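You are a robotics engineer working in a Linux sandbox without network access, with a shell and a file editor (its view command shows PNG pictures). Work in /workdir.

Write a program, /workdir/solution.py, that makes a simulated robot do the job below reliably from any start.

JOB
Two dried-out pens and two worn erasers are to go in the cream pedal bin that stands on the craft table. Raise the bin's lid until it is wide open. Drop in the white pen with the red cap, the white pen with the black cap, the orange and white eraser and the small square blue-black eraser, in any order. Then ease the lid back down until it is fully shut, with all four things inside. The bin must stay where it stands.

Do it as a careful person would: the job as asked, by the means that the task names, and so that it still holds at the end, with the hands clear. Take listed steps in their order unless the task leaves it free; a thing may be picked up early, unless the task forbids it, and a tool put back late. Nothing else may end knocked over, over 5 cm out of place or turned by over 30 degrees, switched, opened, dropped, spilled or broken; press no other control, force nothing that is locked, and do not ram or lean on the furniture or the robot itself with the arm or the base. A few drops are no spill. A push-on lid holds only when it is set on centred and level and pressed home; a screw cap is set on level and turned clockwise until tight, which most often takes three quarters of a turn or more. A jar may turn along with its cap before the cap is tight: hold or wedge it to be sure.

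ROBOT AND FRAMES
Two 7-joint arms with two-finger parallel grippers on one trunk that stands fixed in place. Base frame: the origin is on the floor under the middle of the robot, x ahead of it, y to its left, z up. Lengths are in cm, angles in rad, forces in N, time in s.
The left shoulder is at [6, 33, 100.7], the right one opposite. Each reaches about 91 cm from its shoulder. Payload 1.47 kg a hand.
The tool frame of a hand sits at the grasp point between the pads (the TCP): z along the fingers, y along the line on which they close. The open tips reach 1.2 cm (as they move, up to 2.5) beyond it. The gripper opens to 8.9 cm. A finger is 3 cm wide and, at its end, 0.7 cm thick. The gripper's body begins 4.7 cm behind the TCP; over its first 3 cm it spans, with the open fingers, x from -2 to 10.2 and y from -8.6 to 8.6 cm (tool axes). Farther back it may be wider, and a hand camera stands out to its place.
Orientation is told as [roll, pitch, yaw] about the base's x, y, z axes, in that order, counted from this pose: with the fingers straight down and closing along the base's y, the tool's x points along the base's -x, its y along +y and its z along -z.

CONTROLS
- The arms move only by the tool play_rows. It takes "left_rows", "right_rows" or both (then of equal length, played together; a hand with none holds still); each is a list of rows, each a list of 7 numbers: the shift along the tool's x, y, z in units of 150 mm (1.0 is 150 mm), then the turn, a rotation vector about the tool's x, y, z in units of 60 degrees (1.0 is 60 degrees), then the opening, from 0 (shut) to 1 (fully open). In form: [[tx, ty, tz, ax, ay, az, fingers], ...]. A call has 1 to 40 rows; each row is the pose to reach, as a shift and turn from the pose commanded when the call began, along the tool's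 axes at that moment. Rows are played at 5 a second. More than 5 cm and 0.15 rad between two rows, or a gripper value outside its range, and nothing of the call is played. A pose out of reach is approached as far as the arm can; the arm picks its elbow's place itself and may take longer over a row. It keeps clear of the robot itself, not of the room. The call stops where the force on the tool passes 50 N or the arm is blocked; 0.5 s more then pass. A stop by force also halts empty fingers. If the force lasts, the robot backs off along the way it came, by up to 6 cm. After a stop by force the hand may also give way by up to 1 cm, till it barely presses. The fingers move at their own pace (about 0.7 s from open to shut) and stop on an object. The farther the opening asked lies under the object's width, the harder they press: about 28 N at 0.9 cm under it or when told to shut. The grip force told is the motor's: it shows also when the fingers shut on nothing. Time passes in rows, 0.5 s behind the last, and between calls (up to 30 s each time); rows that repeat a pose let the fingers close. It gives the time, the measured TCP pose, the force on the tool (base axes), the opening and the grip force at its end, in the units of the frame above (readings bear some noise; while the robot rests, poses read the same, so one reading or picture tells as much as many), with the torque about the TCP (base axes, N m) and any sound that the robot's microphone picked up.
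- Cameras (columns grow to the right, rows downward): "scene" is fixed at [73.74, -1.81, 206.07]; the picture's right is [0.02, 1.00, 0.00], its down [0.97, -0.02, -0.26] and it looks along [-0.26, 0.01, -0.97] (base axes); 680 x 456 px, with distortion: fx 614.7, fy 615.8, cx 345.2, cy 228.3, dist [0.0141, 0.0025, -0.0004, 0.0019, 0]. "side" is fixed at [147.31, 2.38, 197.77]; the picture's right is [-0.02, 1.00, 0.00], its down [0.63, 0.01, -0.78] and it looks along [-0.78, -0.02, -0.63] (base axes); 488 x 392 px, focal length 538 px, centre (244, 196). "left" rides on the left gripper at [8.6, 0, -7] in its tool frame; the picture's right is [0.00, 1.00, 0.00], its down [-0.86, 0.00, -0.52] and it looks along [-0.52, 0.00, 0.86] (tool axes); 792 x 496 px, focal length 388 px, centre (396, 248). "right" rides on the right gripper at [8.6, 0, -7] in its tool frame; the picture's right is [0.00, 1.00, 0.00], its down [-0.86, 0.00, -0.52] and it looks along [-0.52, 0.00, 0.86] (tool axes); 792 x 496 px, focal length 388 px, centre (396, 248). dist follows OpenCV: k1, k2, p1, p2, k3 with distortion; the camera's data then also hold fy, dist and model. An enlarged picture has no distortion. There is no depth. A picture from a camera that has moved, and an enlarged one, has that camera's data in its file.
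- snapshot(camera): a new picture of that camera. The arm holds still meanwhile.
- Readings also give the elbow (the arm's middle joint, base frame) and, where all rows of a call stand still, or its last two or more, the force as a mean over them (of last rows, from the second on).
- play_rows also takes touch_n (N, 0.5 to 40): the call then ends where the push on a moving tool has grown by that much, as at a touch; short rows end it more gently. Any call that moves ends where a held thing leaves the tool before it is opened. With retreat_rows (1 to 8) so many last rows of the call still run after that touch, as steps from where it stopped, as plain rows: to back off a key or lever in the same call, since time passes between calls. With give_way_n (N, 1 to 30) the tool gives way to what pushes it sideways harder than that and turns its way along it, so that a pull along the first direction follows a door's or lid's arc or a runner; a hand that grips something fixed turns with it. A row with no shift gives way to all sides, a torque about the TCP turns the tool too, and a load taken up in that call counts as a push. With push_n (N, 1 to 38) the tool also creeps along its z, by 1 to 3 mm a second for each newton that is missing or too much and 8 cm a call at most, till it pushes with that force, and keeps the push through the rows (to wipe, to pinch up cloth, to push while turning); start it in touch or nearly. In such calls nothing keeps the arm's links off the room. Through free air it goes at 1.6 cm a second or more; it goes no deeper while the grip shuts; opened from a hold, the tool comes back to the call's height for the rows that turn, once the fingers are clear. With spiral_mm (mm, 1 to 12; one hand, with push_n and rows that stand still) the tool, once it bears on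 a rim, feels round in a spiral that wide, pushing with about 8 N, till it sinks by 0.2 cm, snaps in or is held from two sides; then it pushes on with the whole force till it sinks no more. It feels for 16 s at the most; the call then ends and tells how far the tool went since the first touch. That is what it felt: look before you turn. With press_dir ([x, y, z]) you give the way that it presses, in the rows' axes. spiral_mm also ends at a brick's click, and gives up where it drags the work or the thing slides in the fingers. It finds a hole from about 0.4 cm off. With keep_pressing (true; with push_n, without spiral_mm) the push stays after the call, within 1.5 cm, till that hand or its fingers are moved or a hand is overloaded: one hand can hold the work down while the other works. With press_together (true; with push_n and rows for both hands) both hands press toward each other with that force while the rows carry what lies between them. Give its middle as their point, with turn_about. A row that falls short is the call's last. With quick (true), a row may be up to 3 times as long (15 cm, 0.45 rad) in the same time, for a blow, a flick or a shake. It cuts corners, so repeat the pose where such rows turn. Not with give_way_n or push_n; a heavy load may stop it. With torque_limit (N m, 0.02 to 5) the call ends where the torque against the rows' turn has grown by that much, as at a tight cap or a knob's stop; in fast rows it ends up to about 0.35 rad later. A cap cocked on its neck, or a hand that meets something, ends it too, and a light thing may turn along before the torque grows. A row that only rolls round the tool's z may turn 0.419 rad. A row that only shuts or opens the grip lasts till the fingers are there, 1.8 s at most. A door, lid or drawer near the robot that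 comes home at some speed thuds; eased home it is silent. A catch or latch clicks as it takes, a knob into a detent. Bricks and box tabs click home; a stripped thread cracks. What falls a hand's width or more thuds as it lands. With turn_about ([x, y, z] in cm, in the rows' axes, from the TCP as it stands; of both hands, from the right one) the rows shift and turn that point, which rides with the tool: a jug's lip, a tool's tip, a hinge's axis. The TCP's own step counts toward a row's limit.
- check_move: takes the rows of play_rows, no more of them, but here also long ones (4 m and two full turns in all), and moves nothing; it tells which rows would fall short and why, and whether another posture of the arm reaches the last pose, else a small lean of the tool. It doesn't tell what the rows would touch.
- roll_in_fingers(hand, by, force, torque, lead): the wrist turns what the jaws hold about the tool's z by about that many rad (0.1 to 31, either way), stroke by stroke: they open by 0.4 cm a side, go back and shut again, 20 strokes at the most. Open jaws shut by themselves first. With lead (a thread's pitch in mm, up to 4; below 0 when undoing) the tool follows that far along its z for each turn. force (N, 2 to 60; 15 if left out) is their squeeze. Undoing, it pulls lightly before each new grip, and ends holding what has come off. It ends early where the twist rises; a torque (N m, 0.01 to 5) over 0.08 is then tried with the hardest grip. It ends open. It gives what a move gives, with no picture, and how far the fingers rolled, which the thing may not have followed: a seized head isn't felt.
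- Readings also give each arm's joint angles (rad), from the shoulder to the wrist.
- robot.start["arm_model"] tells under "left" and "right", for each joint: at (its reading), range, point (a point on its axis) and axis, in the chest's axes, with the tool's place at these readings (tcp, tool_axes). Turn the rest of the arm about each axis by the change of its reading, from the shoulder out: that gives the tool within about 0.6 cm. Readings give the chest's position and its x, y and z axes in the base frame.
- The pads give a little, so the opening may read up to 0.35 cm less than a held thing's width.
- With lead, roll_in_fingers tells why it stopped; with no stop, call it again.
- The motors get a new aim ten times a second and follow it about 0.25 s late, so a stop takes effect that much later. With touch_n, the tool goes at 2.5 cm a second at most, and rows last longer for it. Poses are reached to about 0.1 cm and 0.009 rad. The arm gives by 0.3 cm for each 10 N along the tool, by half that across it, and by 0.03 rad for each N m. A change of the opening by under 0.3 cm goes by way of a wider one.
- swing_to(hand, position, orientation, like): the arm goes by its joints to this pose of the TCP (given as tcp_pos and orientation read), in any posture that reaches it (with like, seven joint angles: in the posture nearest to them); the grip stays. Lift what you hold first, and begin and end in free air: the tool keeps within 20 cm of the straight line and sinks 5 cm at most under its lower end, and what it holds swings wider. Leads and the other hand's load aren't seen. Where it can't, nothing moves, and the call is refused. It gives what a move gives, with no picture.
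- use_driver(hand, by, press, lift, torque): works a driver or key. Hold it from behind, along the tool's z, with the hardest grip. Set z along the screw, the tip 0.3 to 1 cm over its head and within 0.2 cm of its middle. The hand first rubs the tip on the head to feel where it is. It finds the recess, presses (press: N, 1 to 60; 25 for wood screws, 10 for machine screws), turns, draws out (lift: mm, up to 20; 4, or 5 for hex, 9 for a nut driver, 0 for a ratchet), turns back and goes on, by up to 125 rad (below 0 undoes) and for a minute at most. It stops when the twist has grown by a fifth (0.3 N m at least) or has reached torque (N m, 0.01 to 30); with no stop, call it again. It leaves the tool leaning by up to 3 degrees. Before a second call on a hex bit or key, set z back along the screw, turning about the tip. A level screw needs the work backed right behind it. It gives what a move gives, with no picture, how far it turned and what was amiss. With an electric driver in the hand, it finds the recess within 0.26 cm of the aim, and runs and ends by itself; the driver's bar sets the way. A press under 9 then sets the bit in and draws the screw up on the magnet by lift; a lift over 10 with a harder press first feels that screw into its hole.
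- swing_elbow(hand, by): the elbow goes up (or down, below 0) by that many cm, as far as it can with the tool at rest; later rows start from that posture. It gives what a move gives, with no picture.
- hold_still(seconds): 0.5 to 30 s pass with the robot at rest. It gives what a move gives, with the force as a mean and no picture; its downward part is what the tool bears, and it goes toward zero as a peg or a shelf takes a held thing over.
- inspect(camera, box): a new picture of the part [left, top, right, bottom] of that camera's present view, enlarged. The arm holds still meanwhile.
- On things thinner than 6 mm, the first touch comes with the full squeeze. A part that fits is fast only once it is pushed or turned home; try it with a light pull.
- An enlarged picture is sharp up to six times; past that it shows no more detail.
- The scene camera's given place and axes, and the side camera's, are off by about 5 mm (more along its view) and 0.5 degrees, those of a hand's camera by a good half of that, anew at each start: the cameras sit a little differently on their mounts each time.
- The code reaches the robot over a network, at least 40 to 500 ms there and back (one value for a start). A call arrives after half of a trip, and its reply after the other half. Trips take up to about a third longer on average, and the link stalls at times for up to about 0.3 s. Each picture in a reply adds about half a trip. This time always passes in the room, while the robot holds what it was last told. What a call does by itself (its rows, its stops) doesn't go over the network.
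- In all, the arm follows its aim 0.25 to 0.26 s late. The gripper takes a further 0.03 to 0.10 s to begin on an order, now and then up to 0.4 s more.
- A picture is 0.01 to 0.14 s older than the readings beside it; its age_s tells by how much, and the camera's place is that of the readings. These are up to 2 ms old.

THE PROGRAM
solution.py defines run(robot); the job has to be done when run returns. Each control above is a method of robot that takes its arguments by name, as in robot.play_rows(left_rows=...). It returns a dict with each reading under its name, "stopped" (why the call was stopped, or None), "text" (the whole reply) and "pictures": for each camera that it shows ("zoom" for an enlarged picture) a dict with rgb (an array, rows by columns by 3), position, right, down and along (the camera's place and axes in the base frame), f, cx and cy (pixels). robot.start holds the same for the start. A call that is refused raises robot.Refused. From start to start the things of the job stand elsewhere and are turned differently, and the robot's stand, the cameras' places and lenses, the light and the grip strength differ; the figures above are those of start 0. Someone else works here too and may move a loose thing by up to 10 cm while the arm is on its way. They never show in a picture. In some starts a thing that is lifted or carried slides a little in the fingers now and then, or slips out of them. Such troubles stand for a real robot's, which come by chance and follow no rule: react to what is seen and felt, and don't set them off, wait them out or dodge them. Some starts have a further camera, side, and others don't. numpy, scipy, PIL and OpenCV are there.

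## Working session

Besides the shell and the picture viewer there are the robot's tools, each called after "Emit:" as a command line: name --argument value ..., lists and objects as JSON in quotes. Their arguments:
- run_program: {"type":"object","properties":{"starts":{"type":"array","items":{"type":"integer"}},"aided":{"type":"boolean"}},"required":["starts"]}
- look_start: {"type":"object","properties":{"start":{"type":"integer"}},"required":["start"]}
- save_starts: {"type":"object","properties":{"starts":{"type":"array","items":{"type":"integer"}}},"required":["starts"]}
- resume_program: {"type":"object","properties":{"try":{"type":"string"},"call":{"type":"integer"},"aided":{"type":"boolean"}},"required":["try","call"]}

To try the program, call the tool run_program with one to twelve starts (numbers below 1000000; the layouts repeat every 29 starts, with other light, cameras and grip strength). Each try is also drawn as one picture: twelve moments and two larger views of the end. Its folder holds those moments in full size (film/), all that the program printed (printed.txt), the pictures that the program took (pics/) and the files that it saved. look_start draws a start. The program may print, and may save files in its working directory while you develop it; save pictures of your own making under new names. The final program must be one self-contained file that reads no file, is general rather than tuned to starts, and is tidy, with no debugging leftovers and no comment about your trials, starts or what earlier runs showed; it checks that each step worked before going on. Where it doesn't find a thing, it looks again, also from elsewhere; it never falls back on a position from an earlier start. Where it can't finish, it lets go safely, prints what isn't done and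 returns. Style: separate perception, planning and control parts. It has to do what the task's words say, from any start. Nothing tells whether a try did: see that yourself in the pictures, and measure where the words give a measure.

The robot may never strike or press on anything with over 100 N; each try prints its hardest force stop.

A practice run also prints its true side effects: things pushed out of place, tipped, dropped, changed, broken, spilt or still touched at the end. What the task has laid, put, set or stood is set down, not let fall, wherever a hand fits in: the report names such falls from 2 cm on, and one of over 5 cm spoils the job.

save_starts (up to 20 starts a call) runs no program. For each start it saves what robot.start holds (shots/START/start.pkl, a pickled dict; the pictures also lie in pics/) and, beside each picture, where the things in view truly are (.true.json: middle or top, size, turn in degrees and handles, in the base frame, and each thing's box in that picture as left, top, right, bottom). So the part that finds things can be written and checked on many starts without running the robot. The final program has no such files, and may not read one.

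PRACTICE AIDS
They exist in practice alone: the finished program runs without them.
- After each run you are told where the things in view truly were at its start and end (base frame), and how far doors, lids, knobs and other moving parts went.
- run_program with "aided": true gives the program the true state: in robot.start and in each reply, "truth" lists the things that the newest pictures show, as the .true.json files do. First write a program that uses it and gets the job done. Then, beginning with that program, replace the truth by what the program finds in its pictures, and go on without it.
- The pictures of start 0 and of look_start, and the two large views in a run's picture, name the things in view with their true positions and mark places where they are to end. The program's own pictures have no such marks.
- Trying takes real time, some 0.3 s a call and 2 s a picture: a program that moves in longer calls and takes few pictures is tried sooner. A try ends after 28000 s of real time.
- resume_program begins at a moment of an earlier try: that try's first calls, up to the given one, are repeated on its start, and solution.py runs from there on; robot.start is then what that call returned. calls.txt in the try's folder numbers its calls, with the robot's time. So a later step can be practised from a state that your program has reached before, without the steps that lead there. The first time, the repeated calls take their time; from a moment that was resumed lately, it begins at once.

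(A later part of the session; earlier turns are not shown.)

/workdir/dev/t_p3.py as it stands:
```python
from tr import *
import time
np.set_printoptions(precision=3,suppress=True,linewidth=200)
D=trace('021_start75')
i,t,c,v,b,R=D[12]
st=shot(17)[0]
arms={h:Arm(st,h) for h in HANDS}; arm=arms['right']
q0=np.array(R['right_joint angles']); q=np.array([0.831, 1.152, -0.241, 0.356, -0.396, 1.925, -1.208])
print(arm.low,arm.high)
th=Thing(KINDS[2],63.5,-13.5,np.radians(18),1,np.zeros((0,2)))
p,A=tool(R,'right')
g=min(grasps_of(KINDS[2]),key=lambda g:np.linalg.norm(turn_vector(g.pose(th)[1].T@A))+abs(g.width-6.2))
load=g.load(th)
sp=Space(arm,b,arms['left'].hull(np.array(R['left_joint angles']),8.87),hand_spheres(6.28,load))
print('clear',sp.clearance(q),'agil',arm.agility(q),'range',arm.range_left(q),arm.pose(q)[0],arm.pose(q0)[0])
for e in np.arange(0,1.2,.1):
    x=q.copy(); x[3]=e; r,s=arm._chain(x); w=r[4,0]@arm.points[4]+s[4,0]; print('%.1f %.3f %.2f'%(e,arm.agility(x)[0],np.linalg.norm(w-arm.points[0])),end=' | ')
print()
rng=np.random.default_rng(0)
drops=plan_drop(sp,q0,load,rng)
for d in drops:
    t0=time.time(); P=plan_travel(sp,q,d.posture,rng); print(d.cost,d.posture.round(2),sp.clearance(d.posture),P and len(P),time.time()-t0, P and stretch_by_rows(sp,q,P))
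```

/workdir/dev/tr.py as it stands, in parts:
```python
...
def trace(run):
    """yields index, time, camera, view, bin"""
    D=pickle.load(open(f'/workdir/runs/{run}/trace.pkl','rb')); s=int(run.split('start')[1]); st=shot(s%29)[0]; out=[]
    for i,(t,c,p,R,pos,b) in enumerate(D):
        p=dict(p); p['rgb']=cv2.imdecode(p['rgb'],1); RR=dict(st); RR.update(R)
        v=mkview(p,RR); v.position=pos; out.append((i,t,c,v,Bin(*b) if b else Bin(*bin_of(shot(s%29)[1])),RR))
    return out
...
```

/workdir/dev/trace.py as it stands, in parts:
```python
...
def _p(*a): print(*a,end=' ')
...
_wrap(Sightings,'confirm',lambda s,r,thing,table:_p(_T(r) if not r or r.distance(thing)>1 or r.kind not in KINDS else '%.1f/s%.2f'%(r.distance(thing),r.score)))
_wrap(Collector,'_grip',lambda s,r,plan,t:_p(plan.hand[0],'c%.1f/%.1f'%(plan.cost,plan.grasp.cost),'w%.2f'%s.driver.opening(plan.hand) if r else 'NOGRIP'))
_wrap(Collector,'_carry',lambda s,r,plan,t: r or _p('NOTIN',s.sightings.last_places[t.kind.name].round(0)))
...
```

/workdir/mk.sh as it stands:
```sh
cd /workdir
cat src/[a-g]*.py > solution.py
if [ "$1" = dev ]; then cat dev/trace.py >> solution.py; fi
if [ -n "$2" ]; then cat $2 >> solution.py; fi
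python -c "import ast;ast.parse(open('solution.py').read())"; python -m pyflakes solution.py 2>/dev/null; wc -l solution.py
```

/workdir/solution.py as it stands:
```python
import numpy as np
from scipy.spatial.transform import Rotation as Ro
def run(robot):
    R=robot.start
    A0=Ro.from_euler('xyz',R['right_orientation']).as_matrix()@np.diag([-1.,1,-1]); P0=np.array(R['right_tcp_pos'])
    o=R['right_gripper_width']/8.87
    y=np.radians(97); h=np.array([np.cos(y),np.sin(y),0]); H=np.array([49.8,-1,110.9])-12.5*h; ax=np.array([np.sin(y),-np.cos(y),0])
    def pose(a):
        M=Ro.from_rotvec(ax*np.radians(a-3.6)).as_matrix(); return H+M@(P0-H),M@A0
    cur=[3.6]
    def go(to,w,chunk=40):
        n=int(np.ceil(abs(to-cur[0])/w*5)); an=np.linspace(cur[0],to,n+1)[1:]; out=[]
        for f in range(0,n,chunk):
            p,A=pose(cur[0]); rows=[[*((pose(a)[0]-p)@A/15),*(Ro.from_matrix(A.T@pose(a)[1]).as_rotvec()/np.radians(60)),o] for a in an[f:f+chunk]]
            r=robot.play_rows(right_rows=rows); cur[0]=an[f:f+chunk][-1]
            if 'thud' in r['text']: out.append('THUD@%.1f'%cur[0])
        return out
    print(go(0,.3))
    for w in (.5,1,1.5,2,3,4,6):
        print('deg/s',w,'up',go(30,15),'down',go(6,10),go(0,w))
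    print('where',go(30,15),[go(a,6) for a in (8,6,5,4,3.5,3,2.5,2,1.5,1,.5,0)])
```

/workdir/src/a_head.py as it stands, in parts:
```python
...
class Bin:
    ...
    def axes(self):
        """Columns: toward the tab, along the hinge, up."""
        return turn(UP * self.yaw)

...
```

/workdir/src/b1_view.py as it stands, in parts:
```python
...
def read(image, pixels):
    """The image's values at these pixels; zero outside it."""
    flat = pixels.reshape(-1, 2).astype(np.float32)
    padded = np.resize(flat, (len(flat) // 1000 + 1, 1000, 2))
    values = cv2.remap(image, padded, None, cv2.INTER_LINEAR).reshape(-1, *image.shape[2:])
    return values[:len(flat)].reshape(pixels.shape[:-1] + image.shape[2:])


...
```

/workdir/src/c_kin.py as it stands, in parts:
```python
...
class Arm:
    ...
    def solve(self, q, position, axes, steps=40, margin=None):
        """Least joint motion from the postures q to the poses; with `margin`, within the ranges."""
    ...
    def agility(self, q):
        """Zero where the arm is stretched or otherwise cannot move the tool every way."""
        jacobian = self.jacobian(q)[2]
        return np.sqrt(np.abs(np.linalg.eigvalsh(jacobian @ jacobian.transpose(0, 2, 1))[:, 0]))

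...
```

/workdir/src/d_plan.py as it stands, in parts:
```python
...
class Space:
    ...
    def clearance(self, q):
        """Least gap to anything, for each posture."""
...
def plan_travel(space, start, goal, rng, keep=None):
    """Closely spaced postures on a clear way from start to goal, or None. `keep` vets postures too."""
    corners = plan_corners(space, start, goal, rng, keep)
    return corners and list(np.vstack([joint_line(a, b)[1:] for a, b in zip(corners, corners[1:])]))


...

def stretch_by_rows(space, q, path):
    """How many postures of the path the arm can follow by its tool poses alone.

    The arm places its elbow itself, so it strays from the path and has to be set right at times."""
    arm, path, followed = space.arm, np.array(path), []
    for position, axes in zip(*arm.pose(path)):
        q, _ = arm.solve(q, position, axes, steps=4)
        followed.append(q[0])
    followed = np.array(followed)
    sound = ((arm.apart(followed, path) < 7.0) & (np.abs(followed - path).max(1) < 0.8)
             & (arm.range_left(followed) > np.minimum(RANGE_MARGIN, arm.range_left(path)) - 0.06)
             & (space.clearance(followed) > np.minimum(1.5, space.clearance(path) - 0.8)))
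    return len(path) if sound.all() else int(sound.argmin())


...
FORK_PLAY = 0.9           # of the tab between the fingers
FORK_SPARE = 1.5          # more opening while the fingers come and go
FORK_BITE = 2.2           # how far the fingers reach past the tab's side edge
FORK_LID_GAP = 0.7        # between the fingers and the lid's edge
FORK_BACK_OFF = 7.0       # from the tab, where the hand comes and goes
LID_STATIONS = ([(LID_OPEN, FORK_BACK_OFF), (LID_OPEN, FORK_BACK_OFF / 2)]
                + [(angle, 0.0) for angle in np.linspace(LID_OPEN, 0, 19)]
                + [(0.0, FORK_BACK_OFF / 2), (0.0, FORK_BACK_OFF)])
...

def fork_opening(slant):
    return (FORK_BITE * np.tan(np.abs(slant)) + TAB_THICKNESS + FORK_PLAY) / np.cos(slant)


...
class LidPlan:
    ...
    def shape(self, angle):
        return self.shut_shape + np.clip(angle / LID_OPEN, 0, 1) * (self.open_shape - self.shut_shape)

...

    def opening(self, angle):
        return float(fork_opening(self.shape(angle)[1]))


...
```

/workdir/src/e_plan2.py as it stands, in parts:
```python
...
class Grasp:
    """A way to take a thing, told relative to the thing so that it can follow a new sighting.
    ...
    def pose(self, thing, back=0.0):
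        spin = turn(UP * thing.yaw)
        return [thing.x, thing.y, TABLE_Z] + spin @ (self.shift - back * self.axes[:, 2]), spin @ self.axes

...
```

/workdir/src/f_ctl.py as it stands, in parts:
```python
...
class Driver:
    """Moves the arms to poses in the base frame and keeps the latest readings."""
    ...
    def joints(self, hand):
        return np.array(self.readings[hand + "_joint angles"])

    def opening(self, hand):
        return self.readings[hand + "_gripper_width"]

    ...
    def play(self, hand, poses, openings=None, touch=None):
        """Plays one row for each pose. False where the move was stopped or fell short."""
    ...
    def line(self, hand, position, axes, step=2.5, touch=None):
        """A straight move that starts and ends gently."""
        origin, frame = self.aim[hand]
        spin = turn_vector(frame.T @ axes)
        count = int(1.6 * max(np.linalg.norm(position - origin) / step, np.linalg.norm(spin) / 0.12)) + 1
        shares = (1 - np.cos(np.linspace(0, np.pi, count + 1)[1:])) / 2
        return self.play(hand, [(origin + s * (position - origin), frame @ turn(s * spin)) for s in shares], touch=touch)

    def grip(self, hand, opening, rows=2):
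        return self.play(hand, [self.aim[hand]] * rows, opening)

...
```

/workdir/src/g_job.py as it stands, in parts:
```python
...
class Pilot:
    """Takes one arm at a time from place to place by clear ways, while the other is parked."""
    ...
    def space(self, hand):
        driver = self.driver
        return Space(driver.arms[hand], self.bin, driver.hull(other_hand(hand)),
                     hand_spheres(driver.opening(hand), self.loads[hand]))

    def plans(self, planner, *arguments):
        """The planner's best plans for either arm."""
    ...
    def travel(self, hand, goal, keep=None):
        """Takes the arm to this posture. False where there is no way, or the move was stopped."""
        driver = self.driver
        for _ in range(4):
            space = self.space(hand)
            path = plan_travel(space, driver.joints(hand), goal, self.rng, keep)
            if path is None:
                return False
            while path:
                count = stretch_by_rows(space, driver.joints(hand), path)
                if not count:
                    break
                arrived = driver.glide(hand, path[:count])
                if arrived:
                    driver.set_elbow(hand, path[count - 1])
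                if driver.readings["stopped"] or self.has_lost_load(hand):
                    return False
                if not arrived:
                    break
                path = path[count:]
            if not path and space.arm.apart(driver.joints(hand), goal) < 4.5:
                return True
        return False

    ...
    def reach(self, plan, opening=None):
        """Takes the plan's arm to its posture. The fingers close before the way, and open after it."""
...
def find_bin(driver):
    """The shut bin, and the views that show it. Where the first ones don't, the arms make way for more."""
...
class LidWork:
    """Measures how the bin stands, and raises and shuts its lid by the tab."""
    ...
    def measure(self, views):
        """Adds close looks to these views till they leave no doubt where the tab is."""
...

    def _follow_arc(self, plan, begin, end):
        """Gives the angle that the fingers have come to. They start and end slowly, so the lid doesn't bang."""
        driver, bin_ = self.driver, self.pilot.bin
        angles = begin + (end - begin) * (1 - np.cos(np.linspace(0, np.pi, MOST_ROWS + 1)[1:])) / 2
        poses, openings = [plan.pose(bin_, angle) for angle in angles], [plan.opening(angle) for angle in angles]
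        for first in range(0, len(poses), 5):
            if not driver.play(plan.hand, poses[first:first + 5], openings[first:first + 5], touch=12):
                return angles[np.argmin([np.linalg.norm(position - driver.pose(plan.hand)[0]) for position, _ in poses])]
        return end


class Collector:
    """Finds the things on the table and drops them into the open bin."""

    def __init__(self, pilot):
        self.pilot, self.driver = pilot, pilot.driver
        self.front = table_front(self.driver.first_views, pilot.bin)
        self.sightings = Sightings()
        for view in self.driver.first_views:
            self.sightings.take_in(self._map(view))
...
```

```bash
cd /workdir && cat > dev/x_lid.py <<'E'
def run(robot):
    driver=Driver(robot); bin_,views=find_bin(driver); pilot=Pilot(driver,bin_); lid=LidWork(pilot); lid.measure(views)
    plan=next(p for p in pilot.plans(plan_lid,True) if pilot.reach(p,p.opening(0)+FORK_SPARE))
    h=plan.hand; b=pilot.bin
    driver.line(h,*plan.pose(b,0),touch=4); driver.grip(h,plan.opening(0)); cur=[0]
    def go(an,chunk=40,touch=None):
        an=np.radians(an); out=[]
        for f in range(0,len(an),chunk):
            t=driver.thuds; driver.play(h,[plan.pose(b,a) for a in an[f:f+chunk]],[plan.opening(a) for a in an[f:f+chunk]],touch=touch)
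            if driver.thuds>t: out.append('THUD@%.1f'%np.degrees(an[f:f+chunk][-1]))
        cur[0]=np.degrees(an[-1]); return out
    lin=lambda to,w: np.linspace(cur[0],to,int(np.ceil(abs(to-cur[0])/w*5))+1)[1:]
    cos=lambda to: cur[0]+(to-cur[0])*(1-np.cos(np.linspace(0,np.pi,41)[1:]))/2
    print('\nold',go(cos(94)),go(cos(0),5,12))
    for w in (.5,1,1.5,2,3,4,6):
        print('deg/s',w,go(cos(94)),go(cos(6)),go(lin(0,w)))
    print('old',go(cos(94)),go(cos(0),5,12))
    print('where',go(cos(94)),go(cos(8)),go(np.array([6,5,4,3.5,3,2.5,2,1.5,1,.5,0]),1))
E
sh mk.sh nodev dev/x_lid.py
```

```text
1857 solution.py
```

Emit:
run_program --starts '[71]'

```text
start 71: the program ran to its end; ended at 298 s after 81 calls; force stops 0; side effects: none; picture: runs/027_start71/film.png
truly, at the start (base frame, cm): pedal bin lid middle [49.8, -0.9, 112.3], turned to -0.0 degrees (shut 0.0, open 94.0); eraser middle [43.7, 31.2, 76.6], turned -63.0 degrees; pedal bin middle [49.8, -1.0, 93.2], turned -173.0 degrees; navy eraser block middle [35.5, -36.4, 76.6], turned 89.0 degrees; black fine liner middle [32.1, -24.7, 76.6], turned 0.0 degrees; red fine liner middle [31.0, 26.4, 76.6], turned 0.0 degrees
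truly, at the end (base frame, cm): pedal bin lid middle [49.8, -0.9, 112.3], turned to -0.0 degrees (shut 0.0, open 94.0); eraser middle [43.7, 31.2, 76.6], turned -63.0 degrees; pedal bin middle [49.8, -1.0, 93.2], turned -173.0 degrees; navy eraser block middle [35.5, -36.4, 76.6], turned 89.0 degrees; black fine liner middle [32.1, -24.7, 76.6], turned 0.0 degrees; red fine liner middle [31.0, 26.4, 76.6], turned 0.0 degrees; pedal middle [48.1, 13.9, 79.9], turned to -0.0 degrees (shut 0.0, open 6.0); green ink pad middle [55.5, 24.5, 76.8], turned -84.0 degrees; red fine liner cap middle [31.0, 31.7, 76.6], turned 0.0 degrees; square stamp block middle [64.0, 26.5, 76.6], turned -99.0 degrees; green ink pad lid middle [54.0, 35.5, 76.6], turned -94.0 degrees; gem sticker sheet middle [68.5, 1.2, 76.0], turned -72.0 degrees; snowflake stamp middle [63.5, 35.0, 77.2], turned -78.0 degrees
truly, parts that move: pedal bin lid turns from 0 (shut) to 94 (open) degrees: -0 at the start, -0 to 94 on the way, -0 at the end; pedal turns from 0 (shut) to 6 (open) degrees: -0 at the start, -0 to -0 on the way, -0 at the end

old [] []
deg/s 0.5 [] [] ['THUD@2.1']
deg/s 1 [] [] []
deg/s 1.5 [] [] []
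deg/s 2 [] [] []
deg/s 3 [] [] []
deg/s 4 [] [] ['THUD@0.0']
deg/s 6 [] [] []
old [] []
where [] [] []
```

```bash
cd /workdir && python - <<'E'
s=open('dev/x_lid.py').read()
s=s[:s.index("    print('\\nold'")]
s=s.replace("[plan.opening(a) for a in an[f:f+chunk]]","[plan.opening(a) if op[0] is None else op[0] for a in an[f:f+chunk]]").replace("cur=[0]","cur=[0]; op=[None]; print(plan.shut_shape,plan.open_shape)")
s+='''    def cyc(top,w,start):
        a=np.r_[np.linspace(0,top,14)[1:],np.linspace(top,start,14)[1:]]; r=go(a); return len(r)*10+len(go(lin(0,w)))
    for top in (94,45):
        for w,start in ((30,18),(12,10),(6,6),(3,5),(1.5,4),(.5,4)):
            print('top',top,'deg/s',w,[cyc(top,w,start) for _ in range(6)])
'''
open('dev/x_lid2.py','w').write(s)
E
sh mk.sh nodev dev/x_lid2.py
```

```text
1857 solution.py
```

Emit:
run_program --starts '[71]'

```text
start 71: the program ran to its end; ended at 702 s after 172 calls; force stops 0; side effects: none; picture: runs/028_start71/film.png
truly, at the start (base frame, cm): pedal bin lid middle [49.8, -0.9, 112.3], turned to -0.0 degrees (shut 0.0, open 94.0); eraser middle [43.7, 31.2, 76.6], turned -63.0 degrees; pedal bin middle [49.8, -1.0, 93.2], turned -173.0 degrees; navy eraser block middle [35.5, -36.4, 76.6], turned 89.0 degrees; black fine liner middle [32.1, -24.7, 76.6], turned 0.0 degrees; red fine liner middle [31.0, 26.4, 76.6], turned 0.0 degrees
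truly, at the end (base frame, cm): pedal bin lid middle [49.8, -0.9, 112.3], turned to -0.0 degrees (shut 0.0, open 94.0); eraser middle [43.7, 31.2, 76.6], turned -63.0 degrees; pedal bin middle [49.8, -1.0, 93.2], turned -173.0 degrees; navy eraser block middle [35.5, -36.4, 76.6], turned 89.0 degrees; black fine liner middle [32.1, -24.7, 76.6], turned 0.0 degrees; red fine liner middle [31.0, 26.4, 76.6], turned 0.0 degrees; pedal middle [48.1, 13.9, 79.9], turned to -0.0 degrees (shut 0.0, open 6.0); green ink pad middle [55.5, 24.5, 76.8], turned -84.0 degrees; red fine liner cap middle [31.0, 31.7, 76.6], turned 0.0 degrees; square stamp block middle [64.0, 26.5, 76.6], turned -99.0 degrees; green ink pad lid middle [54.0, 35.5, 76.6], turned -94.0 degrees; gem sticker sheet middle [68.5, 1.2, 76.0], turned -72.0 degrees
truly, parts that move: pedal bin lid turns from 0 (shut) to 94 (open) degrees: -0 at the start, -0 to 16.7 on the way, -0 at the end; pedal turns from 0 (shut) to 6 (open) degrees: -0 at the start, -0 to -0 on the way, -0 at the end
[ 1.57894825 -0.0144034 ] [ 1.58875528 -0.02260136]
top 94 deg/s 30 [1, 1, 1, 1, 1, 1]
top 94 deg/s 12 [1, 1, 1, 1, 1, 1]
top 94 deg/s 6 [1, 1, 1, 0, 1, 0]
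top 94 deg/s 3 [0, 0, 0, 0, 0, 0]
top 94 deg/s 1.5 [0, 0, 1, 0, 0, 0]
top 94 deg/s 0.5 [0, 0, 0, 0, 0, 0]
top 45 deg/s 30 [1, 1, 1, 1, 1, 1]
top 45 deg/s 12 [1, 1, 1, 1, 1, 1]
top 45 deg/s 6 [0, 1, 0, 1, 1, 0]
top 45 deg/s 3 [0, 0, 0, 0, 0, 0]
top 45 deg/s 1.5 [0, 0, 0, 0, 0, 0]
top 45 deg/s 0.5 [0, 0, 0, 0, 0, 1]
```

```bash
cd /workdir && python - <<'E'
s=open('dev/x_lid2.py').read()
s=s[:s.index("    for top in (94,45)")]
s=s.replace("[plan.opening(a) if op[0] is None else op[0] for a in an[f:f+chunk]]","[1.5+op[0]*a for a in an[f:f+chunk]]").replace("op=[None]","op=[0.]")
s+='''    for slope in (0.,0.3):
        op[0]=slope
        for w,start in ((5,6),(3,5),(2,5),(.7,4)):
            print('opening slope',slope,'deg/s',w,[cyc(45,w,start) for _ in range(14 if not slope else 7)])
'''
open('dev/x_lid3.py','w').write(s)
E
sh mk.sh nodev dev/x_lid3.py
```

```text
1858 solution.py
```

Emit:
run_program --starts '[71]'

```text
start 71: the program ran to its end; ended at 835 s after 193 calls; force stops 0; side effects: none; picture: runs/029_start71/film.png
truly, at the start (base frame, cm): pedal bin lid middle [49.8, -0.9, 112.3], turned to -0.0 degrees (shut 0.0, open 94.0); eraser middle [43.7, 31.2, 76.6], turned -63.0 degrees; pedal bin middle [49.8, -1.0, 93.2], turned -173.0 degrees; navy eraser block middle [35.5, -36.4, 76.6], turned 89.0 degrees; black fine liner middle [32.1, -24.7, 76.6], turned 0.0 degrees; red fine liner middle [31.0, 26.4, 76.6], turned 0.0 degrees
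truly, at the end (base frame, cm): pedal bin lid middle [49.8, -0.9, 112.3], turned to -0.0 degrees (shut 0.0, open 94.0); eraser middle [43.7, 31.2, 76.6], turned -63.0 degrees; pedal bin middle [49.8, -1.0, 93.2], turned -173.0 degrees; navy eraser block middle [35.5, -36.4, 76.6], turned 89.0 degrees; black fine liner middle [32.1, -24.7, 76.6], turned 0.0 degrees; red fine liner middle [31.0, 26.4, 76.6], turned 0.0 degrees; pedal middle [48.1, 13.9, 79.9], turned to -0.0 degrees (shut 0.0, open 6.0); green ink pad middle [55.5, 24.5, 76.8], turned -84.0 degrees; red fine liner cap middle [31.0, 31.7, 76.6], turned 0.0 degrees; green ink pad lid middle [54.0, 35.5, 76.6], turned -94.0 degrees; square stamp block middle [64.0, 26.5, 76.6], turned -99.0 degrees; gem sticker sheet middle [68.5, 1.2, 76.0], turned -72.0 degrees; snowflake stamp middle [63.5, 35.0, 77.2], turned -78.0 degrees
truly, parts that move: pedal bin lid turns from 0 (shut) to 94 (open) degrees: -0 at the start, -0 to 4.9 on the way, -0 at the end; pedal turns from 0 (shut) to 6 (open) degrees: -0 at the start, -0 to -0 on the way, -0 at the end
[ 1.57894825 -0.0144034 ] [ 1.58875528 -0.02260136]
opening slope 0.0 deg/s 5 [1, 0, 0, 1, 1, 0, 1, 1, 1, 1, 1, 0, 1, 0]
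opening slope 0.0 deg/s 3 [0, 0, 0, 0, 0, 1, 0, 0, 1, 0, 0, 0, 0, 0]
opening slope 0.0 deg/s 2 [0, 1, 0, 0, 0, 0, 0, 0, 0, 0, 0, 0, 0, 0]
opening slope 0.0 deg/s 0.7 [0, 0, 0, 0, 0, 0, 0, 0, 0, 0, 0, 0, 0, 0]
opening slope 0.3 deg/s 5 [0, 0, 0, 0, 0, 0, 0]
opening slope 0.3 deg/s 3 [0, 0, 1, 0, 0, 0, 0]
opening slope 0.3 deg/s 2 [0, 0, 0, 0, 0, 0, 0]
opening slope 0.3 deg/s 0.7 [0, 0, 0, 1, 0, 0, 0]
```

```bash
cd /workdir && python - <<'E'
s=open('src/d_plan.py').read()
if 'CREEP_ANGLE' not in s:
    s=s.replace('''FORK_BACK_OFF = 7.0       # from the tab, where the hand comes and goes
''','''FORK_BACK_OFF = 7.0       # from the tab, where the hand comes and goes
CREEP_ANGLE = np.radians(4.5)     # from here on down the lid goes very slowly, and the fingers keep still
''')
    s=s.replace("return float(fork_opening(self.shape(angle)[1]))","return float(fork_opening(self.shape(max(angle, CREEP_ANGLE))[1]))")
    s=s.replace('''def stretch_by_rows(''','''def bent_pose(space, q):
    """A tool pose close by in which a stretched arm is bent again, and clear of things."""
    arm, (position, axes) = space.arm, space.arm.pose(q)
    places = position + 2.0 * np.array(list(product((-1, 0, 1), repeat=3)))
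    bent, reached = arm.solve(np.tile(q + 0.5 * np.eye(7)[3], (len(places), 1)), places, axes)
    merit = np.minimum(arm.agility(bent) / 0.07, space.clearance(bent) / 2.0)
    return places[np.where(reached, merit, -np.inf).argmax()], axes[0]


def stretch_by_rows(''')
    open('src/d_plan.py','w').write(s)
    s=open('src/g_job.py').read()
    s=s.replace('''            space = self.space(hand)
            path = plan_travel(''','''            space = self.space(hand)
            if space.arm.agility(driver.joints(hand))[0] < 0.03:
                driver.line(hand, *bent_pose(space, driver.joints(hand)), touch=6)
            path = plan_travel(''')
    a=s.index('    def _follow_arc('); b=s.index('class Collector:')
    s=s[:a]+'''    def _follow_arc(self, plan, begin, end):
        """Gives the angle that the fingers have come to. They creep at the last, so the lid comes home silently."""
        driver, bin_ = self.driver, self.pilot.bin
        shares, near_end = np.linspace(0, 1, MOST_ROWS + 1)[1:], max(end, min(begin, CREEP_ANGLE))
        stretches = np.split(begin + (near_end - begin) * (1 - np.cos(np.pi * shares)) / 2, 8)
        if near_end > end:
            stretches.append(near_end + (end - near_end) * shares)
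        for angles in stretches:
            poses = [plan.pose(bin_, angle) for angle in angles]
            if not driver.play(plan.hand, poses, [plan.opening(angle) for angle in angles], touch=12):
                angles, reached = np.linspace(begin, end, 95), driver.pose(plan.hand)[0]
                return min(angles, key=lambda angle: np.linalg.norm(plan.pose(bin_, angle)[0] - reached))
        return end


'''+s[b:]
    open('src/g_job.py','w').write(s)
E
grep -n "CREEP_ANGLE\|bent_pose" src/*.py
cat > dev/x_lid4.py <<'E'
def run(robot):
    driver=Driver(robot); bin_,views=find_bin(driver); pilot=Pilot(driver,bin_); lid=LidWork(pilot); lid.measure(views)
    plan=next(p for p in pilot.plans(plan_lid,True) if pilot.reach(p,p.opening(0)+FORK_SPARE))
    h=plan.hand; b=pilot.bin; out=[]
    driver.line(h,*plan.pose(b,0),touch=4); driver.grip(h,plan.opening(0))
    for i in range(14):
        t=driver.thuds; an=np.linspace(0,.6,8)[1:]
        driver.play(h,[plan.pose(b,a) for a in an],[plan.opening(a) for a in an]); r=lid._follow_arc(plan,.6,0.); out.append(driver.thuds-t+10*(r!=0))
    print(plan.shut_shape,plan.open_shape,out)
E
sh mk.sh nodev dev/x_lid4.py
cd dev && cat >> t_p3.py <<'E'
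p,A=bent_pose(sp,q); print(p,arm.pose(q)[0])
E
python t_p3.py 2>&1 | tail -3
```

```text
src/d_plan.py:168:def bent_pose(space, q):
src/d_plan.py:202:CREEP_ANGLE = np.radians(4.5)     # from here on down the lid goes very slowly, and the fingers keep still
src/d_plan.py:256:        return float(fork_opening(self.shape(max(angle, CREEP_ANGLE))[1]))
src/g_job.py:38:                driver.line(hand, *bent_pose(space, driver.joints(hand)), touch=6)
src/g_job.py:171:        shares, near_end = np.linspace(0, 1, MOST_ROWS + 1)[1:], max(end, min(begin, CREEP_ANGLE))
1864 solution.py
    g=min(grasps_of(KINDS[2]),key=lambda g:np.linalg.norm(turn_vector(g.pose(th)[1].T@A))+abs(g.width-6.2))
          ^^^^^^^^^
NameError: name 'grasps_of' is not defined
```

Emit:
run_program --starts '[71,74,75]'

```text
start 71: the program ran to its end; ended at 386 s after 167 calls; force stops 0; side effects: none; picture: runs/030_start71/film.png
truly, at the start (base frame, cm): pedal bin lid middle [49.8, -0.9, 112.3], turned to -0.0 degrees (shut 0.0, open 94.0); eraser middle [43.7, 31.2, 76.6], turned -63.0 degrees; pedal bin middle [49.8, -1.0, 93.2], turned -173.0 degrees; navy eraser block middle [35.5, -36.4, 76.6], turned 89.0 degrees; black fine liner middle [32.1, -24.7, 76.6], turned 0.0 degrees; red fine liner middle [31.0, 26.4, 76.6], turned 0.0 degrees
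truly, at the end (base frame, cm): pedal bin lid middle [49.8, -0.9, 112.3], turned to -0.0 degrees (shut 0.0, open 94.0); eraser middle [43.7, 31.2, 76.6], turned -63.0 degrees; pedal bin middle [49.8, -1.0, 93.2], turned -173.0 degrees; navy eraser block middle [35.5, -36.4, 76.6], turned 89.0 degrees; black fine liner middle [32.1, -24.7, 76.6], turned 0.0 degrees; red fine liner middle [31.0, 26.4, 76.6], turned 0.0 degrees; pedal middle [48.1, 13.9, 79.9], turned to -0.0 degrees (shut 0.0, open 6.0); green ink pad middle [55.5, 24.5, 76.8], turned -84.0 degrees; red fine liner cap middle [31.0, 31.7, 76.6], turned 0.0 degrees; square stamp block middle [64.0, 26.5, 76.6], turned -99.0 degrees; green ink pad lid middle [54.0, 35.5, 76.6], turned -94.0 degrees; gem sticker sheet middle [68.5, 1.2, 76.0], turned -72.0 degrees
truly, parts that move: pedal bin lid turns from 0 (shut) to 94 (open) degrees: -0 at the start, -0 to 33 on the way, -0 at the end; pedal turns from 0 (shut) to 6 (open) degrees: -0 at the start, -0 to -0 on the way, -0 at the end
[ 1.57894825 -0.0144034 ] [ 1.58875528 -0.02260136] [0, 0, 1, 0, 0, 0, 0, 0, 1, 0, 0, 0, 0, 0]

start 74: the program ran to its end; ended at 384 s after 158 calls; force stops 0; side effects: none; picture: runs/030_start74/film.png
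truly, at the start (base frame, cm): pedal bin lid middle [64.9, -5.0, 112.3], turned to -0.0 degrees (shut 0.0, open 94.0); eraser middle [46.6, 8.8, 76.6], turned 153.0 degrees; pedal bin middle [65.0, -5.0, 93.2], turned -90.0 degrees; navy eraser block middle [45.0, -13.6, 76.6], turned -72.0 degrees; black fine liner middle [47.1, -24.7, 76.6], turned 0.0 degrees; red fine liner middle [46.0, 26.4, 76.6], turned 0.0 degrees
truly, at the end (base frame, cm): pedal bin lid middle [64.9, -5.0, 112.3], turned to -0.0 degrees (shut 0.0, open 94.0); eraser middle [46.6, 8.8, 76.6], turned 153.0 degrees; pedal bin middle [65.0, -5.0, 93.2], turned -90.0 degrees; navy eraser block middle [45.0, -13.6, 76.6], turned -72.0 degrees; black fine liner middle [47.1, -24.7, 76.6], turned 0.0 degrees; red fine liner middle [46.0, 26.4, 76.6], turned 0.0 degrees; pedal middle [50.0, -5.0, 79.9], turned to -0.0 degrees (shut 0.0, open 6.0); black fine liner cap middle [47.2, -19.3, 76.6], turned 0.0 degrees
truly, parts that move: pedal bin lid turns from 0 (shut) to 94 (open) degrees: -0 at the start, -0 to 33.2 on the way, -0 at the end; pedal turns from 0 (shut) to 6 (open) degrees: -0 at the start, -0 to -0 on the way, -0 at the end
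[0.99134916 0.03962623] [1.77188912 0.56988732] [0, 0, 0, 0, 0, 0, 0, 0, 0, 0, 0, 0, 0, 0]

start 75: the program ran to its end; ended at 424 s after 151 calls; force stops 0; side effects: bin lid is still touched; picture: runs/030_start75/film.png
truly, at the start (base frame, cm): pedal bin lid middle [59.9, -30.0, 112.3], turned to -0.0 degrees (shut 0.0, open 94.0); eraser middle [63.5, -13.4, 76.6], turned 17.0 degrees; pedal bin middle [60.0, -30.0, 93.2], turned -90.0 degrees; navy eraser block middle [47.1, -51.5, 76.6], turned 123.0 degrees; black fine liner middle [42.1, -49.7, 76.6], turned 0.0 degrees; red fine liner middle [41.0, 1.4, 76.6], turned 0.0 degrees; pedal middle [45.0, -30.0, 79.9], turned to -0.0 degrees (shut 0.0, open 6.0)
truly, at the end (base frame, cm): pedal bin lid middle [59.9, -30.0, 112.3], turned to -0.0 degrees (shut 0.0, open 94.0); eraser middle [63.5, -13.4, 76.6], turned 17.0 degrees; pedal bin middle [60.0, -30.0, 93.2], turned -90.0 degrees; navy eraser block middle [47.1, -51.5, 76.6], turned 123.0 degrees; black fine liner middle [42.1, -49.7, 76.6], turned 0.0 degrees; red fine liner middle [41.0, 1.4, 76.6], turned 0.0 degrees; pedal middle [45.0, -30.0, 79.9], turned to -0.0 degrees (shut 0.0, open 6.0); black fine liner cap middle [42.2, -44.3, 76.6], turned 0.0 degrees
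truly, parts that move: pedal bin lid turns from 0 (shut) to 94 (open) degrees: -0 at the start, -0 to 33.1 on the way, -0 at the end; pedal turns from 0 (shut) to 6 (open) degrees: -0 at the start, -0 to -0 on the way, -0 at the end
[ 1.21186989 -0.25440395] [1.72012652 0.50940854] [0, 0, 0, 0, 0, 0, 1, 0, 0, 0, 0, 0, 0, 0]
```

```bash
cd /workdir && python - <<'E'
s=open('dev/x_lid4.py').read()
s=s[:s.index("    for i in range(14)")]
s+='''    def go(an,o,touch=None):
        t=driver.thuds; an=np.radians(an); driver.play(h,[plan.pose(b,a) for a in an],o,touch=touch); return driver.thuds-t
    for name,o,n in (('pinch 1deg/s',0.3,22),('loose 1deg/s',1.5,22),('loose 1.6deg/s',1.5,14)):
        out=[]
        for i in range(36):
            a=go([5,11,18,24,30,24,18,12,8,5.5,4.5,4.5,4.5],[o]*13)
            out.append('ab'[a] if a else go(np.linspace(4.5,0,n+1)[1:],o))
        print(name,''.join(map(str,out)),driver.readings[h+'_contact_force'],driver.opening(h))
'''
open('dev/x_lid5.py','w').write(s)
E
sh mk.sh nodev dev/x_lid5.py
```

```text
1868 solution.py
```

Emit:
run_program --starts '[71,73]'

```text
start 71: the program ran to its end; ended at 873 s after 244 calls; force stops 0; side effects: none; picture: runs/031_start71/film.png
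truly, at the start (base frame, cm): pedal bin lid middle [49.8, -0.9, 112.3], turned to -0.0 degrees (shut 0.0, open 94.0); eraser middle [43.7, 31.2, 76.6], turned -63.0 degrees; pedal bin middle [49.8, -1.0, 93.2], turned -173.0 degrees; navy eraser block middle [35.5, -36.4, 76.6], turned 89.0 degrees; black fine liner middle [32.1, -24.7, 76.6], turned 0.0 degrees; red fine liner middle [31.0, 26.4, 76.6], turned 0.0 degrees
truly, at the end (base frame, cm): pedal bin lid middle [49.6, -0.9, 112.3], turned to -0.0 degrees (shut 0.0, open 94.0); eraser middle [43.7, 31.2, 76.6], turned -63.0 degrees; pedal bin middle [49.7, -1.0, 93.2], turned -174.0 degrees; navy eraser block middle [35.5, -36.4, 76.6], turned 89.0 degrees; black fine liner middle [32.1, -24.7, 76.6], turned 0.0 degrees; red fine liner middle [31.0, 26.4, 76.6], turned 0.0 degrees; pedal middle [48.1, 13.9, 79.9], turned to -0.0 degrees (shut 0.0, open 6.0); green ink pad middle [55.5, 24.5, 76.8], turned -84.0 degrees; red fine liner cap middle [31.0, 31.7, 76.6], turned 0.0 degrees; square stamp block middle [64.0, 26.5, 76.6], turned -99.0 degrees; green ink pad lid middle [54.0, 35.5, 76.6], turned -94.0 degrees; gem sticker sheet middle [68.5, 1.2, 76.0], turned -72.0 degrees; snowflake stamp middle [63.5, 35.0, 77.2], turned -78.0 degrees
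truly, parts that move: pedal bin lid turns from 0 (shut) to 94 (open) degrees: -0 at the start, -0 to 4.4 on the way, -0 at the end; pedal turns from 0 (shut) to 6 (open) degrees: -0 at the start, -0 to -0 on the way, -0 at the end
pinch 1deg/s 000000000000000000000000000000000000 [0.2, 3.0, 1.7] 0.52
loose 1deg/s 000000100000001000000000100000000000 [0.1, -0.2, -0.1] 1.5
loose 1.6deg/s 100000000000000000000000000100000000 [-1.2, 0.2, -0.3] 1.47

start 73: the program ran to its end; ended at 931 s after 253 calls; force stops 0; side effects: none; picture: runs/031_start73/film.png
truly, at the start (base frame, cm): pedal bin lid middle [58.8, 2.4, 112.3], turned to -0.0 degrees (shut 0.0, open 94.0); eraser middle [40.7, 22.2, 76.6], turned -1.0 degrees; pedal bin middle [58.7, 2.4, 93.2], turned 83.0 degrees; navy eraser block middle [51.0, -23.7, 76.6], turned 94.0 degrees; black fine liner middle [42.1, -19.7, 76.6], turned 0.0 degrees; red fine liner middle [41.0, 31.4, 76.6], turned 0.0 degrees
truly, at the end (base frame, cm): pedal bin lid middle [58.9, 2.1, 112.3], turned to -0.0 degrees (shut 0.0, open 94.0); eraser middle [40.7, 22.2, 76.6], turned -1.0 degrees; pedal bin middle [58.8, 2.1, 93.2], turned 83.0 degrees; navy eraser block middle [51.0, -23.7, 76.6], turned 94.0 degrees; black fine liner middle [42.1, -19.7, 76.6], turned 0.0 degrees; red fine liner middle [41.0, 31.4, 76.6], turned 0.0 degrees; pedal middle [73.7, 0.3, 79.9], turned to -0.0 degrees (shut 0.0, open 6.0); pearl sticker sheet middle [79.9, -0.7, 76.0], turned -100.0 degrees; gem sticker sheet middle [78.5, 6.2, 76.0], turned -72.0 degrees; gold border sticker middle [80.3, 6.6, 76.1], turned -72.0 degrees; grey sanding block middle [88.1, -12.0, 78.0], turned -102.0 degrees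; black foam stamping mat middle [90.5, -13.5, 77.0], turned -103.0 degrees; clear plastic tray middle [92.0, -13.7, 77.5], turned -104.0 degrees; white foam tape roll middle [96.4, -13.1, 78.2], turned -103.0 degrees; acetate card front middle [94.5, 6.9, 76.1], turned -137.0 degrees; scrap card sheet middle [94.6, 10.4, 76.0], turned -92.0 degrees
truly, parts that move: pedal bin lid turns from 0 (shut) to 94 (open) degrees: -0 at the start, -0 to 4.4 on the way, -0 at the end; pedal turns from 0 (shut) to 6 (open) degrees: -0 at the start, -0 to -0 on the way, -0 at the end; stamp cleaner pump slides from 0 (shut) to 6 (open) mm: -0 at the start, -0 to -0 on the way, -0 at the end; seal press lever turns from 24 (shut) to 0 (open) degrees: 24 at the start, 24 to 24 on the way, 24 at the end
pinch 1deg/s 000000000000000000000000000000000000 [3.1, -1.2, 1.2] 0.64
loose 1deg/s 100100000000000000000000000000000000 [-0.4, -0.2, -0.7] 1.48
loose 1.6deg/s 000000000000000000000000000000000000 [0.0, -0.2, -0.1] 1.5
```

```bash
cd /workdir && python - <<'E'
s=open('src/d_plan.py').read()
s=s.replace('''CREEP_ANGLE = np.radians(4.5)     # from here on down the lid goes very slowly, and the fingers keep still
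''','''FORK_PINCH = -0.3         # in place of the play, where the tab must not rattle
CREEP_FROM, CREEP_TO = np.radians([4.0, -0.2])     # the last of the lid's way down, which it goes very slowly
''')
s=s.replace('''    def opening(self, angle):
        return float(fork_opening(self.shape(max(angle, CREEP_ANGLE))[1]))''','''    def opening(self, angle, play=FORK_PLAY):
        return float(fork_opening(self.shape(angle)[1], play))''')
s=s.replace('''def fork_opening(slant):
    return (FORK_BITE * np.tan(np.abs(slant)) + TAB_THICKNESS + FORK_PLAY) / np.cos(slant)''','''def fork_opening(slant, play=FORK_PLAY):
    return (FORK_BITE * np.tan(np.abs(slant)) + TAB_THICKNESS + play) / np.cos(slant)''')
open('src/d_plan.py','w').write(s)
s=open('src/g_job.py').read()
a=s.index('    def _follow_arc('); b=s.index('class Collector:')
s=s[:a]+'''    def _follow_arc(self, plan, begin, end):
        """Gives the angle that the fingers have come to. They ease the lid home with the tab pinched."""
        driver, bin_ = self.driver, self.pilot.bin
        shares, loose_end = np.linspace(0, 1, MOST_ROWS + 1)[1:], max(end, min(begin, CREEP_FROM))
        loose = begin + (loose_end - begin) * (1 - np.cos(np.pi * shares)) / 2
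        stretches = [(angles, FORK_PLAY) for angles in np.split(loose, 8)]
        if loose_end > end:
            stretches += [([loose_end] * 2, FORK_PINCH), (loose_end + (CREEP_TO - loose_end) * shares, FORK_PINCH)]
        for angles, play in stretches:
            poses = [plan.pose(bin_, angle) for angle in angles]
            if not driver.play(plan.hand, poses, [plan.opening(angle, play) for angle in angles], touch=12):
                angles, reached = np.linspace(begin, end, 95), driver.pose(plan.hand)[0]
                return min(angles, key=lambda angle: np.linalg.norm(plan.pose(bin_, angle)[0] - reached))
        return end


'''+s[b:]
open('src/g_job.py','w').write(s)
s=open('dev/x_lid4.py').read()
s=s.replace("r=lid._follow_arc(plan,.6,0.); out.append(driver.thuds-t+10*(r!=0))","r=lid._follow_arc(plan,.6,0.); F.append(np.round(driver.readings[h+'_contact_force']).astype(int).tolist()); W=driver.opening(h),driver.readings[h+'_grasp_force']; driver.grip(h,plan.opening(0)+FORK_SPARE); driver.grip(h,plan.opening(0)); out.append(driver.thuds-t+10*int(r!=0))").replace("out=[]","out=[]; F=[]").replace("open_shape,out)","open_shape,out,F,W)").replace("range(14)","range(10)")
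open('dev/x_lid4.py','w').write(s)
E
sh mk.sh nodev dev/x_lid4.py
```

```text
1866 solution.py
```

Emit:
run_program --starts '[71,74,75]'

```text
start 71: the program ran to its end; ended at 329 s after 157 calls; force stops 0; side effects: none; picture: runs/032_start71/film.png
truly, at the start (base frame, cm): pedal bin lid middle [49.8, -0.9, 112.3], turned to -0.0 degrees (shut 0.0, open 94.0); eraser middle [43.7, 31.2, 76.6], turned -63.0 degrees; pedal bin middle [49.8, -1.0, 93.2], turned -173.0 degrees; navy eraser block middle [35.5, -36.4, 76.6], turned 89.0 degrees; black fine liner middle [32.1, -24.7, 76.6], turned 0.0 degrees; red fine liner middle [31.0, 26.4, 76.6], turned 0.0 degrees
truly, at the end (base frame, cm): pedal bin lid middle [49.8, -0.9, 112.3], turned to -0.0 degrees (shut 0.0, open 94.0); eraser middle [43.7, 31.2, 76.6], turned -63.0 degrees; pedal bin middle [49.8, -1.0, 93.2], turned -173.0 degrees; navy eraser block middle [35.5, -36.4, 76.6], turned 89.0 degrees; black fine liner middle [32.1, -24.7, 76.6], turned 0.0 degrees; red fine liner middle [31.0, 26.4, 76.6], turned 0.0 degrees; pedal middle [48.1, 13.9, 79.9], turned to -0.0 degrees (shut 0.0, open 6.0); green ink pad middle [55.5, 24.5, 76.8], turned -84.0 degrees; red fine liner cap middle [31.0, 31.7, 76.6], turned 0.0 degrees; square stamp block middle [64.0, 26.5, 76.6], turned -99.0 degrees; green ink pad lid middle [54.0, 35.5, 76.6], turned -94.0 degrees; gem sticker sheet middle [68.5, 1.2, 76.0], turned -72.0 degrees
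truly, parts that move: pedal bin lid turns from 0 (shut) to 94 (open) degrees: -0 at the start, -0 to 33.1 on the way, -0 at the end; pedal turns from 0 (shut) to 6 (open) degrees: -0 at the start, -0 to -0 on the way, -0 at the end
[ 1.57894825 -0.0144034 ] [ 1.58875528 -0.02260136] [0, 0, 0, 0, 0, 0, 0, 0, 0, 0] [[-2, -4, 3], [0, -2, 6], [-4, -2, 3], [-2, -2, 3], [2, 0, 4], [-2, -1, 4], [-3, 1, 4], [1, 3, 4], [-2, 0, 6], [3, 2, 4]] (0.44, 7.2)

start 74: the program ran to its end; ended at 325 s after 147 calls; force stops 0; side effects: none; picture: runs/032_start74/film.png
truly, at the start (base frame, cm): pedal bin lid middle [64.9, -5.0, 112.3], turned to -0.0 degrees (shut 0.0, open 94.0); eraser middle [46.6, 8.8, 76.6], turned 153.0 degrees; pedal bin middle [65.0, -5.0, 93.2], turned -90.0 degrees; navy eraser block middle [45.0, -13.6, 76.6], turned -72.0 degrees; black fine liner middle [47.1, -24.7, 76.6], turned 0.0 degrees; red fine liner middle [46.0, 26.4, 76.6], turned 0.0 degrees
truly, at the end (base frame, cm): pedal bin lid middle [64.9, -5.0, 112.3], turned to -0.0 degrees (shut 0.0, open 94.0); eraser middle [46.6, 8.8, 76.6], turned 153.0 degrees; pedal bin middle [65.0, -5.0, 93.2], turned -90.0 degrees; navy eraser block middle [45.0, -13.6, 76.6], turned -72.0 degrees; black fine liner middle [47.1, -24.7, 76.6], turned 0.0 degrees; red fine liner middle [46.0, 26.4, 76.6], turned 0.0 degrees; pedal middle [50.0, -5.0, 79.9], turned to -0.0 degrees (shut 0.0, open 6.0); black fine liner cap middle [47.2, -19.3, 76.6], turned 0.0 degrees
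truly, parts that move: pedal bin lid turns from 0 (shut) to 94 (open) degrees: -0 at the start, -0 to 33 on the way, -0 at the end; pedal turns from 0 (shut) to 6 (open) degrees: -0 at the start, -0 to -0 on the way, -0 at the end
[0.97747309 0.07860635] [1.74939012 0.55328264] [0, 0, 0, 0, 0, 0, 0, 0, 0, 0] [[-1, -2, 6], [-1, 0, 7], [0, 1, 5], [0, -1, 6], [-1, 1, 7], [-1, 0, 7], [0, 0, 4], [0, 1, 7], [0, -1, 5], [0, 0, 6]] (0.6, 3.5)

start 75: the program ran to its end; ended at 363 s after 141 calls; force stops 0; side effects: none; picture: runs/032_start75/film.png
truly, at the start (base frame, cm): pedal bin lid middle [59.9, -30.0, 112.3], turned to -0.0 degrees (shut 0.0, open 94.0); eraser middle [63.5, -13.4, 76.6], turned 17.0 degrees; pedal bin middle [60.0, -30.0, 93.2], turned -90.0 degrees; navy eraser block middle [47.1, -51.5, 76.6], turned 123.0 degrees; black fine liner middle [42.1, -49.7, 76.6], turned 0.0 degrees; red fine liner middle [41.0, 1.4, 76.6], turned 0.0 degrees; pedal middle [45.0, -30.0, 79.9], turned to -0.0 degrees (shut 0.0, open 6.0)
truly, at the end (base frame, cm): pedal bin lid middle [59.9, -30.0, 112.3], turned to -0.0 degrees (shut 0.0, open 94.0); eraser middle [63.5, -13.4, 76.6], turned 17.0 degrees; pedal bin middle [60.0, -30.0, 93.2], turned -90.0 degrees; navy eraser block middle [47.1, -51.5, 76.6], turned 123.0 degrees; black fine liner middle [42.1, -49.7, 76.6], turned 0.0 degrees; red fine liner middle [41.0, 1.4, 76.6], turned 0.0 degrees; pedal middle [45.0, -30.0, 79.9], turned to -0.0 degrees (shut 0.0, open 6.0); black fine liner cap middle [42.2, -44.3, 76.6], turned 0.0 degrees
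truly, parts that move: pedal bin lid turns from 0 (shut) to 94 (open) degrees: -0 at the start, -0 to 33.3 on the way, -0 at the end; pedal turns from 0 (shut) to 6 (open) degrees: -0 at the start, -0 to -0 on the way, -0 at the end
[ 1.15285002 -0.21013904] [1.69326165 0.48456405] [0, 0, 0, 0, 0, 0, 0, 0, 1, 0] [[1, 1, 7], [0, 1, 7], [0, 1, 6], [2, 2, 9], [0, 2, 7], [0, 1, 7], [3, 0, 7], [1, 1, 8], [2, 2, 7], [2, 2, 9]] (0.85, 4.6)
```

```bash
cd /workdir && sed -i 's/^FORK_PINCH = -0.3 /FORK_PINCH = -0.4 /; s/np.radians(\[4.0, -0.2\])/np.radians([4.0, -0.1])/' src/d_plan.py && python - <<'E'
s=open('dev/trace.py').read()
s=s.replace("'c%.1f/%.1f'%(plan.cost,plan.grasp.cost),","'c%.1f q%d[%s]'%(plan.cost,plan.grasp.quarter%2,','.join('%d'%x for x in plan.grasp.shape*9.99)),")
s+='''
_bp=bent_pose
def bent_pose(*a):
    _p('BEND'); return _bp(*a)
'''
open('dev/trace.py','w').write(s)
E
cat > dev/x_odd.py <<'E'

_tg=[np.zeros(5),0]; _r=np.random.default_rng()
_gi=Grasp.__init__
def _gi2(s,kind,quarter,shape):
    _gi(s,kind,quarter,shape); s.cost=2+6*np.abs(shape-_tg[0]).sum()+3*(quarter%2!=_tg[1] and not kind.is_pen)
Grasp.__init__=_gi2
_pi=Collector.put_in
def _pi2(s,kind):
    _tg[:]=_r.choice([-1.,0,1],5,p=[.35,.3,.35]),_r.integers(2); return _pi(s,kind)
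Collector.put_in=_pi2
E
sh mk.sh dev dev/x_odd.py
```

```text
1919 solution.py
```

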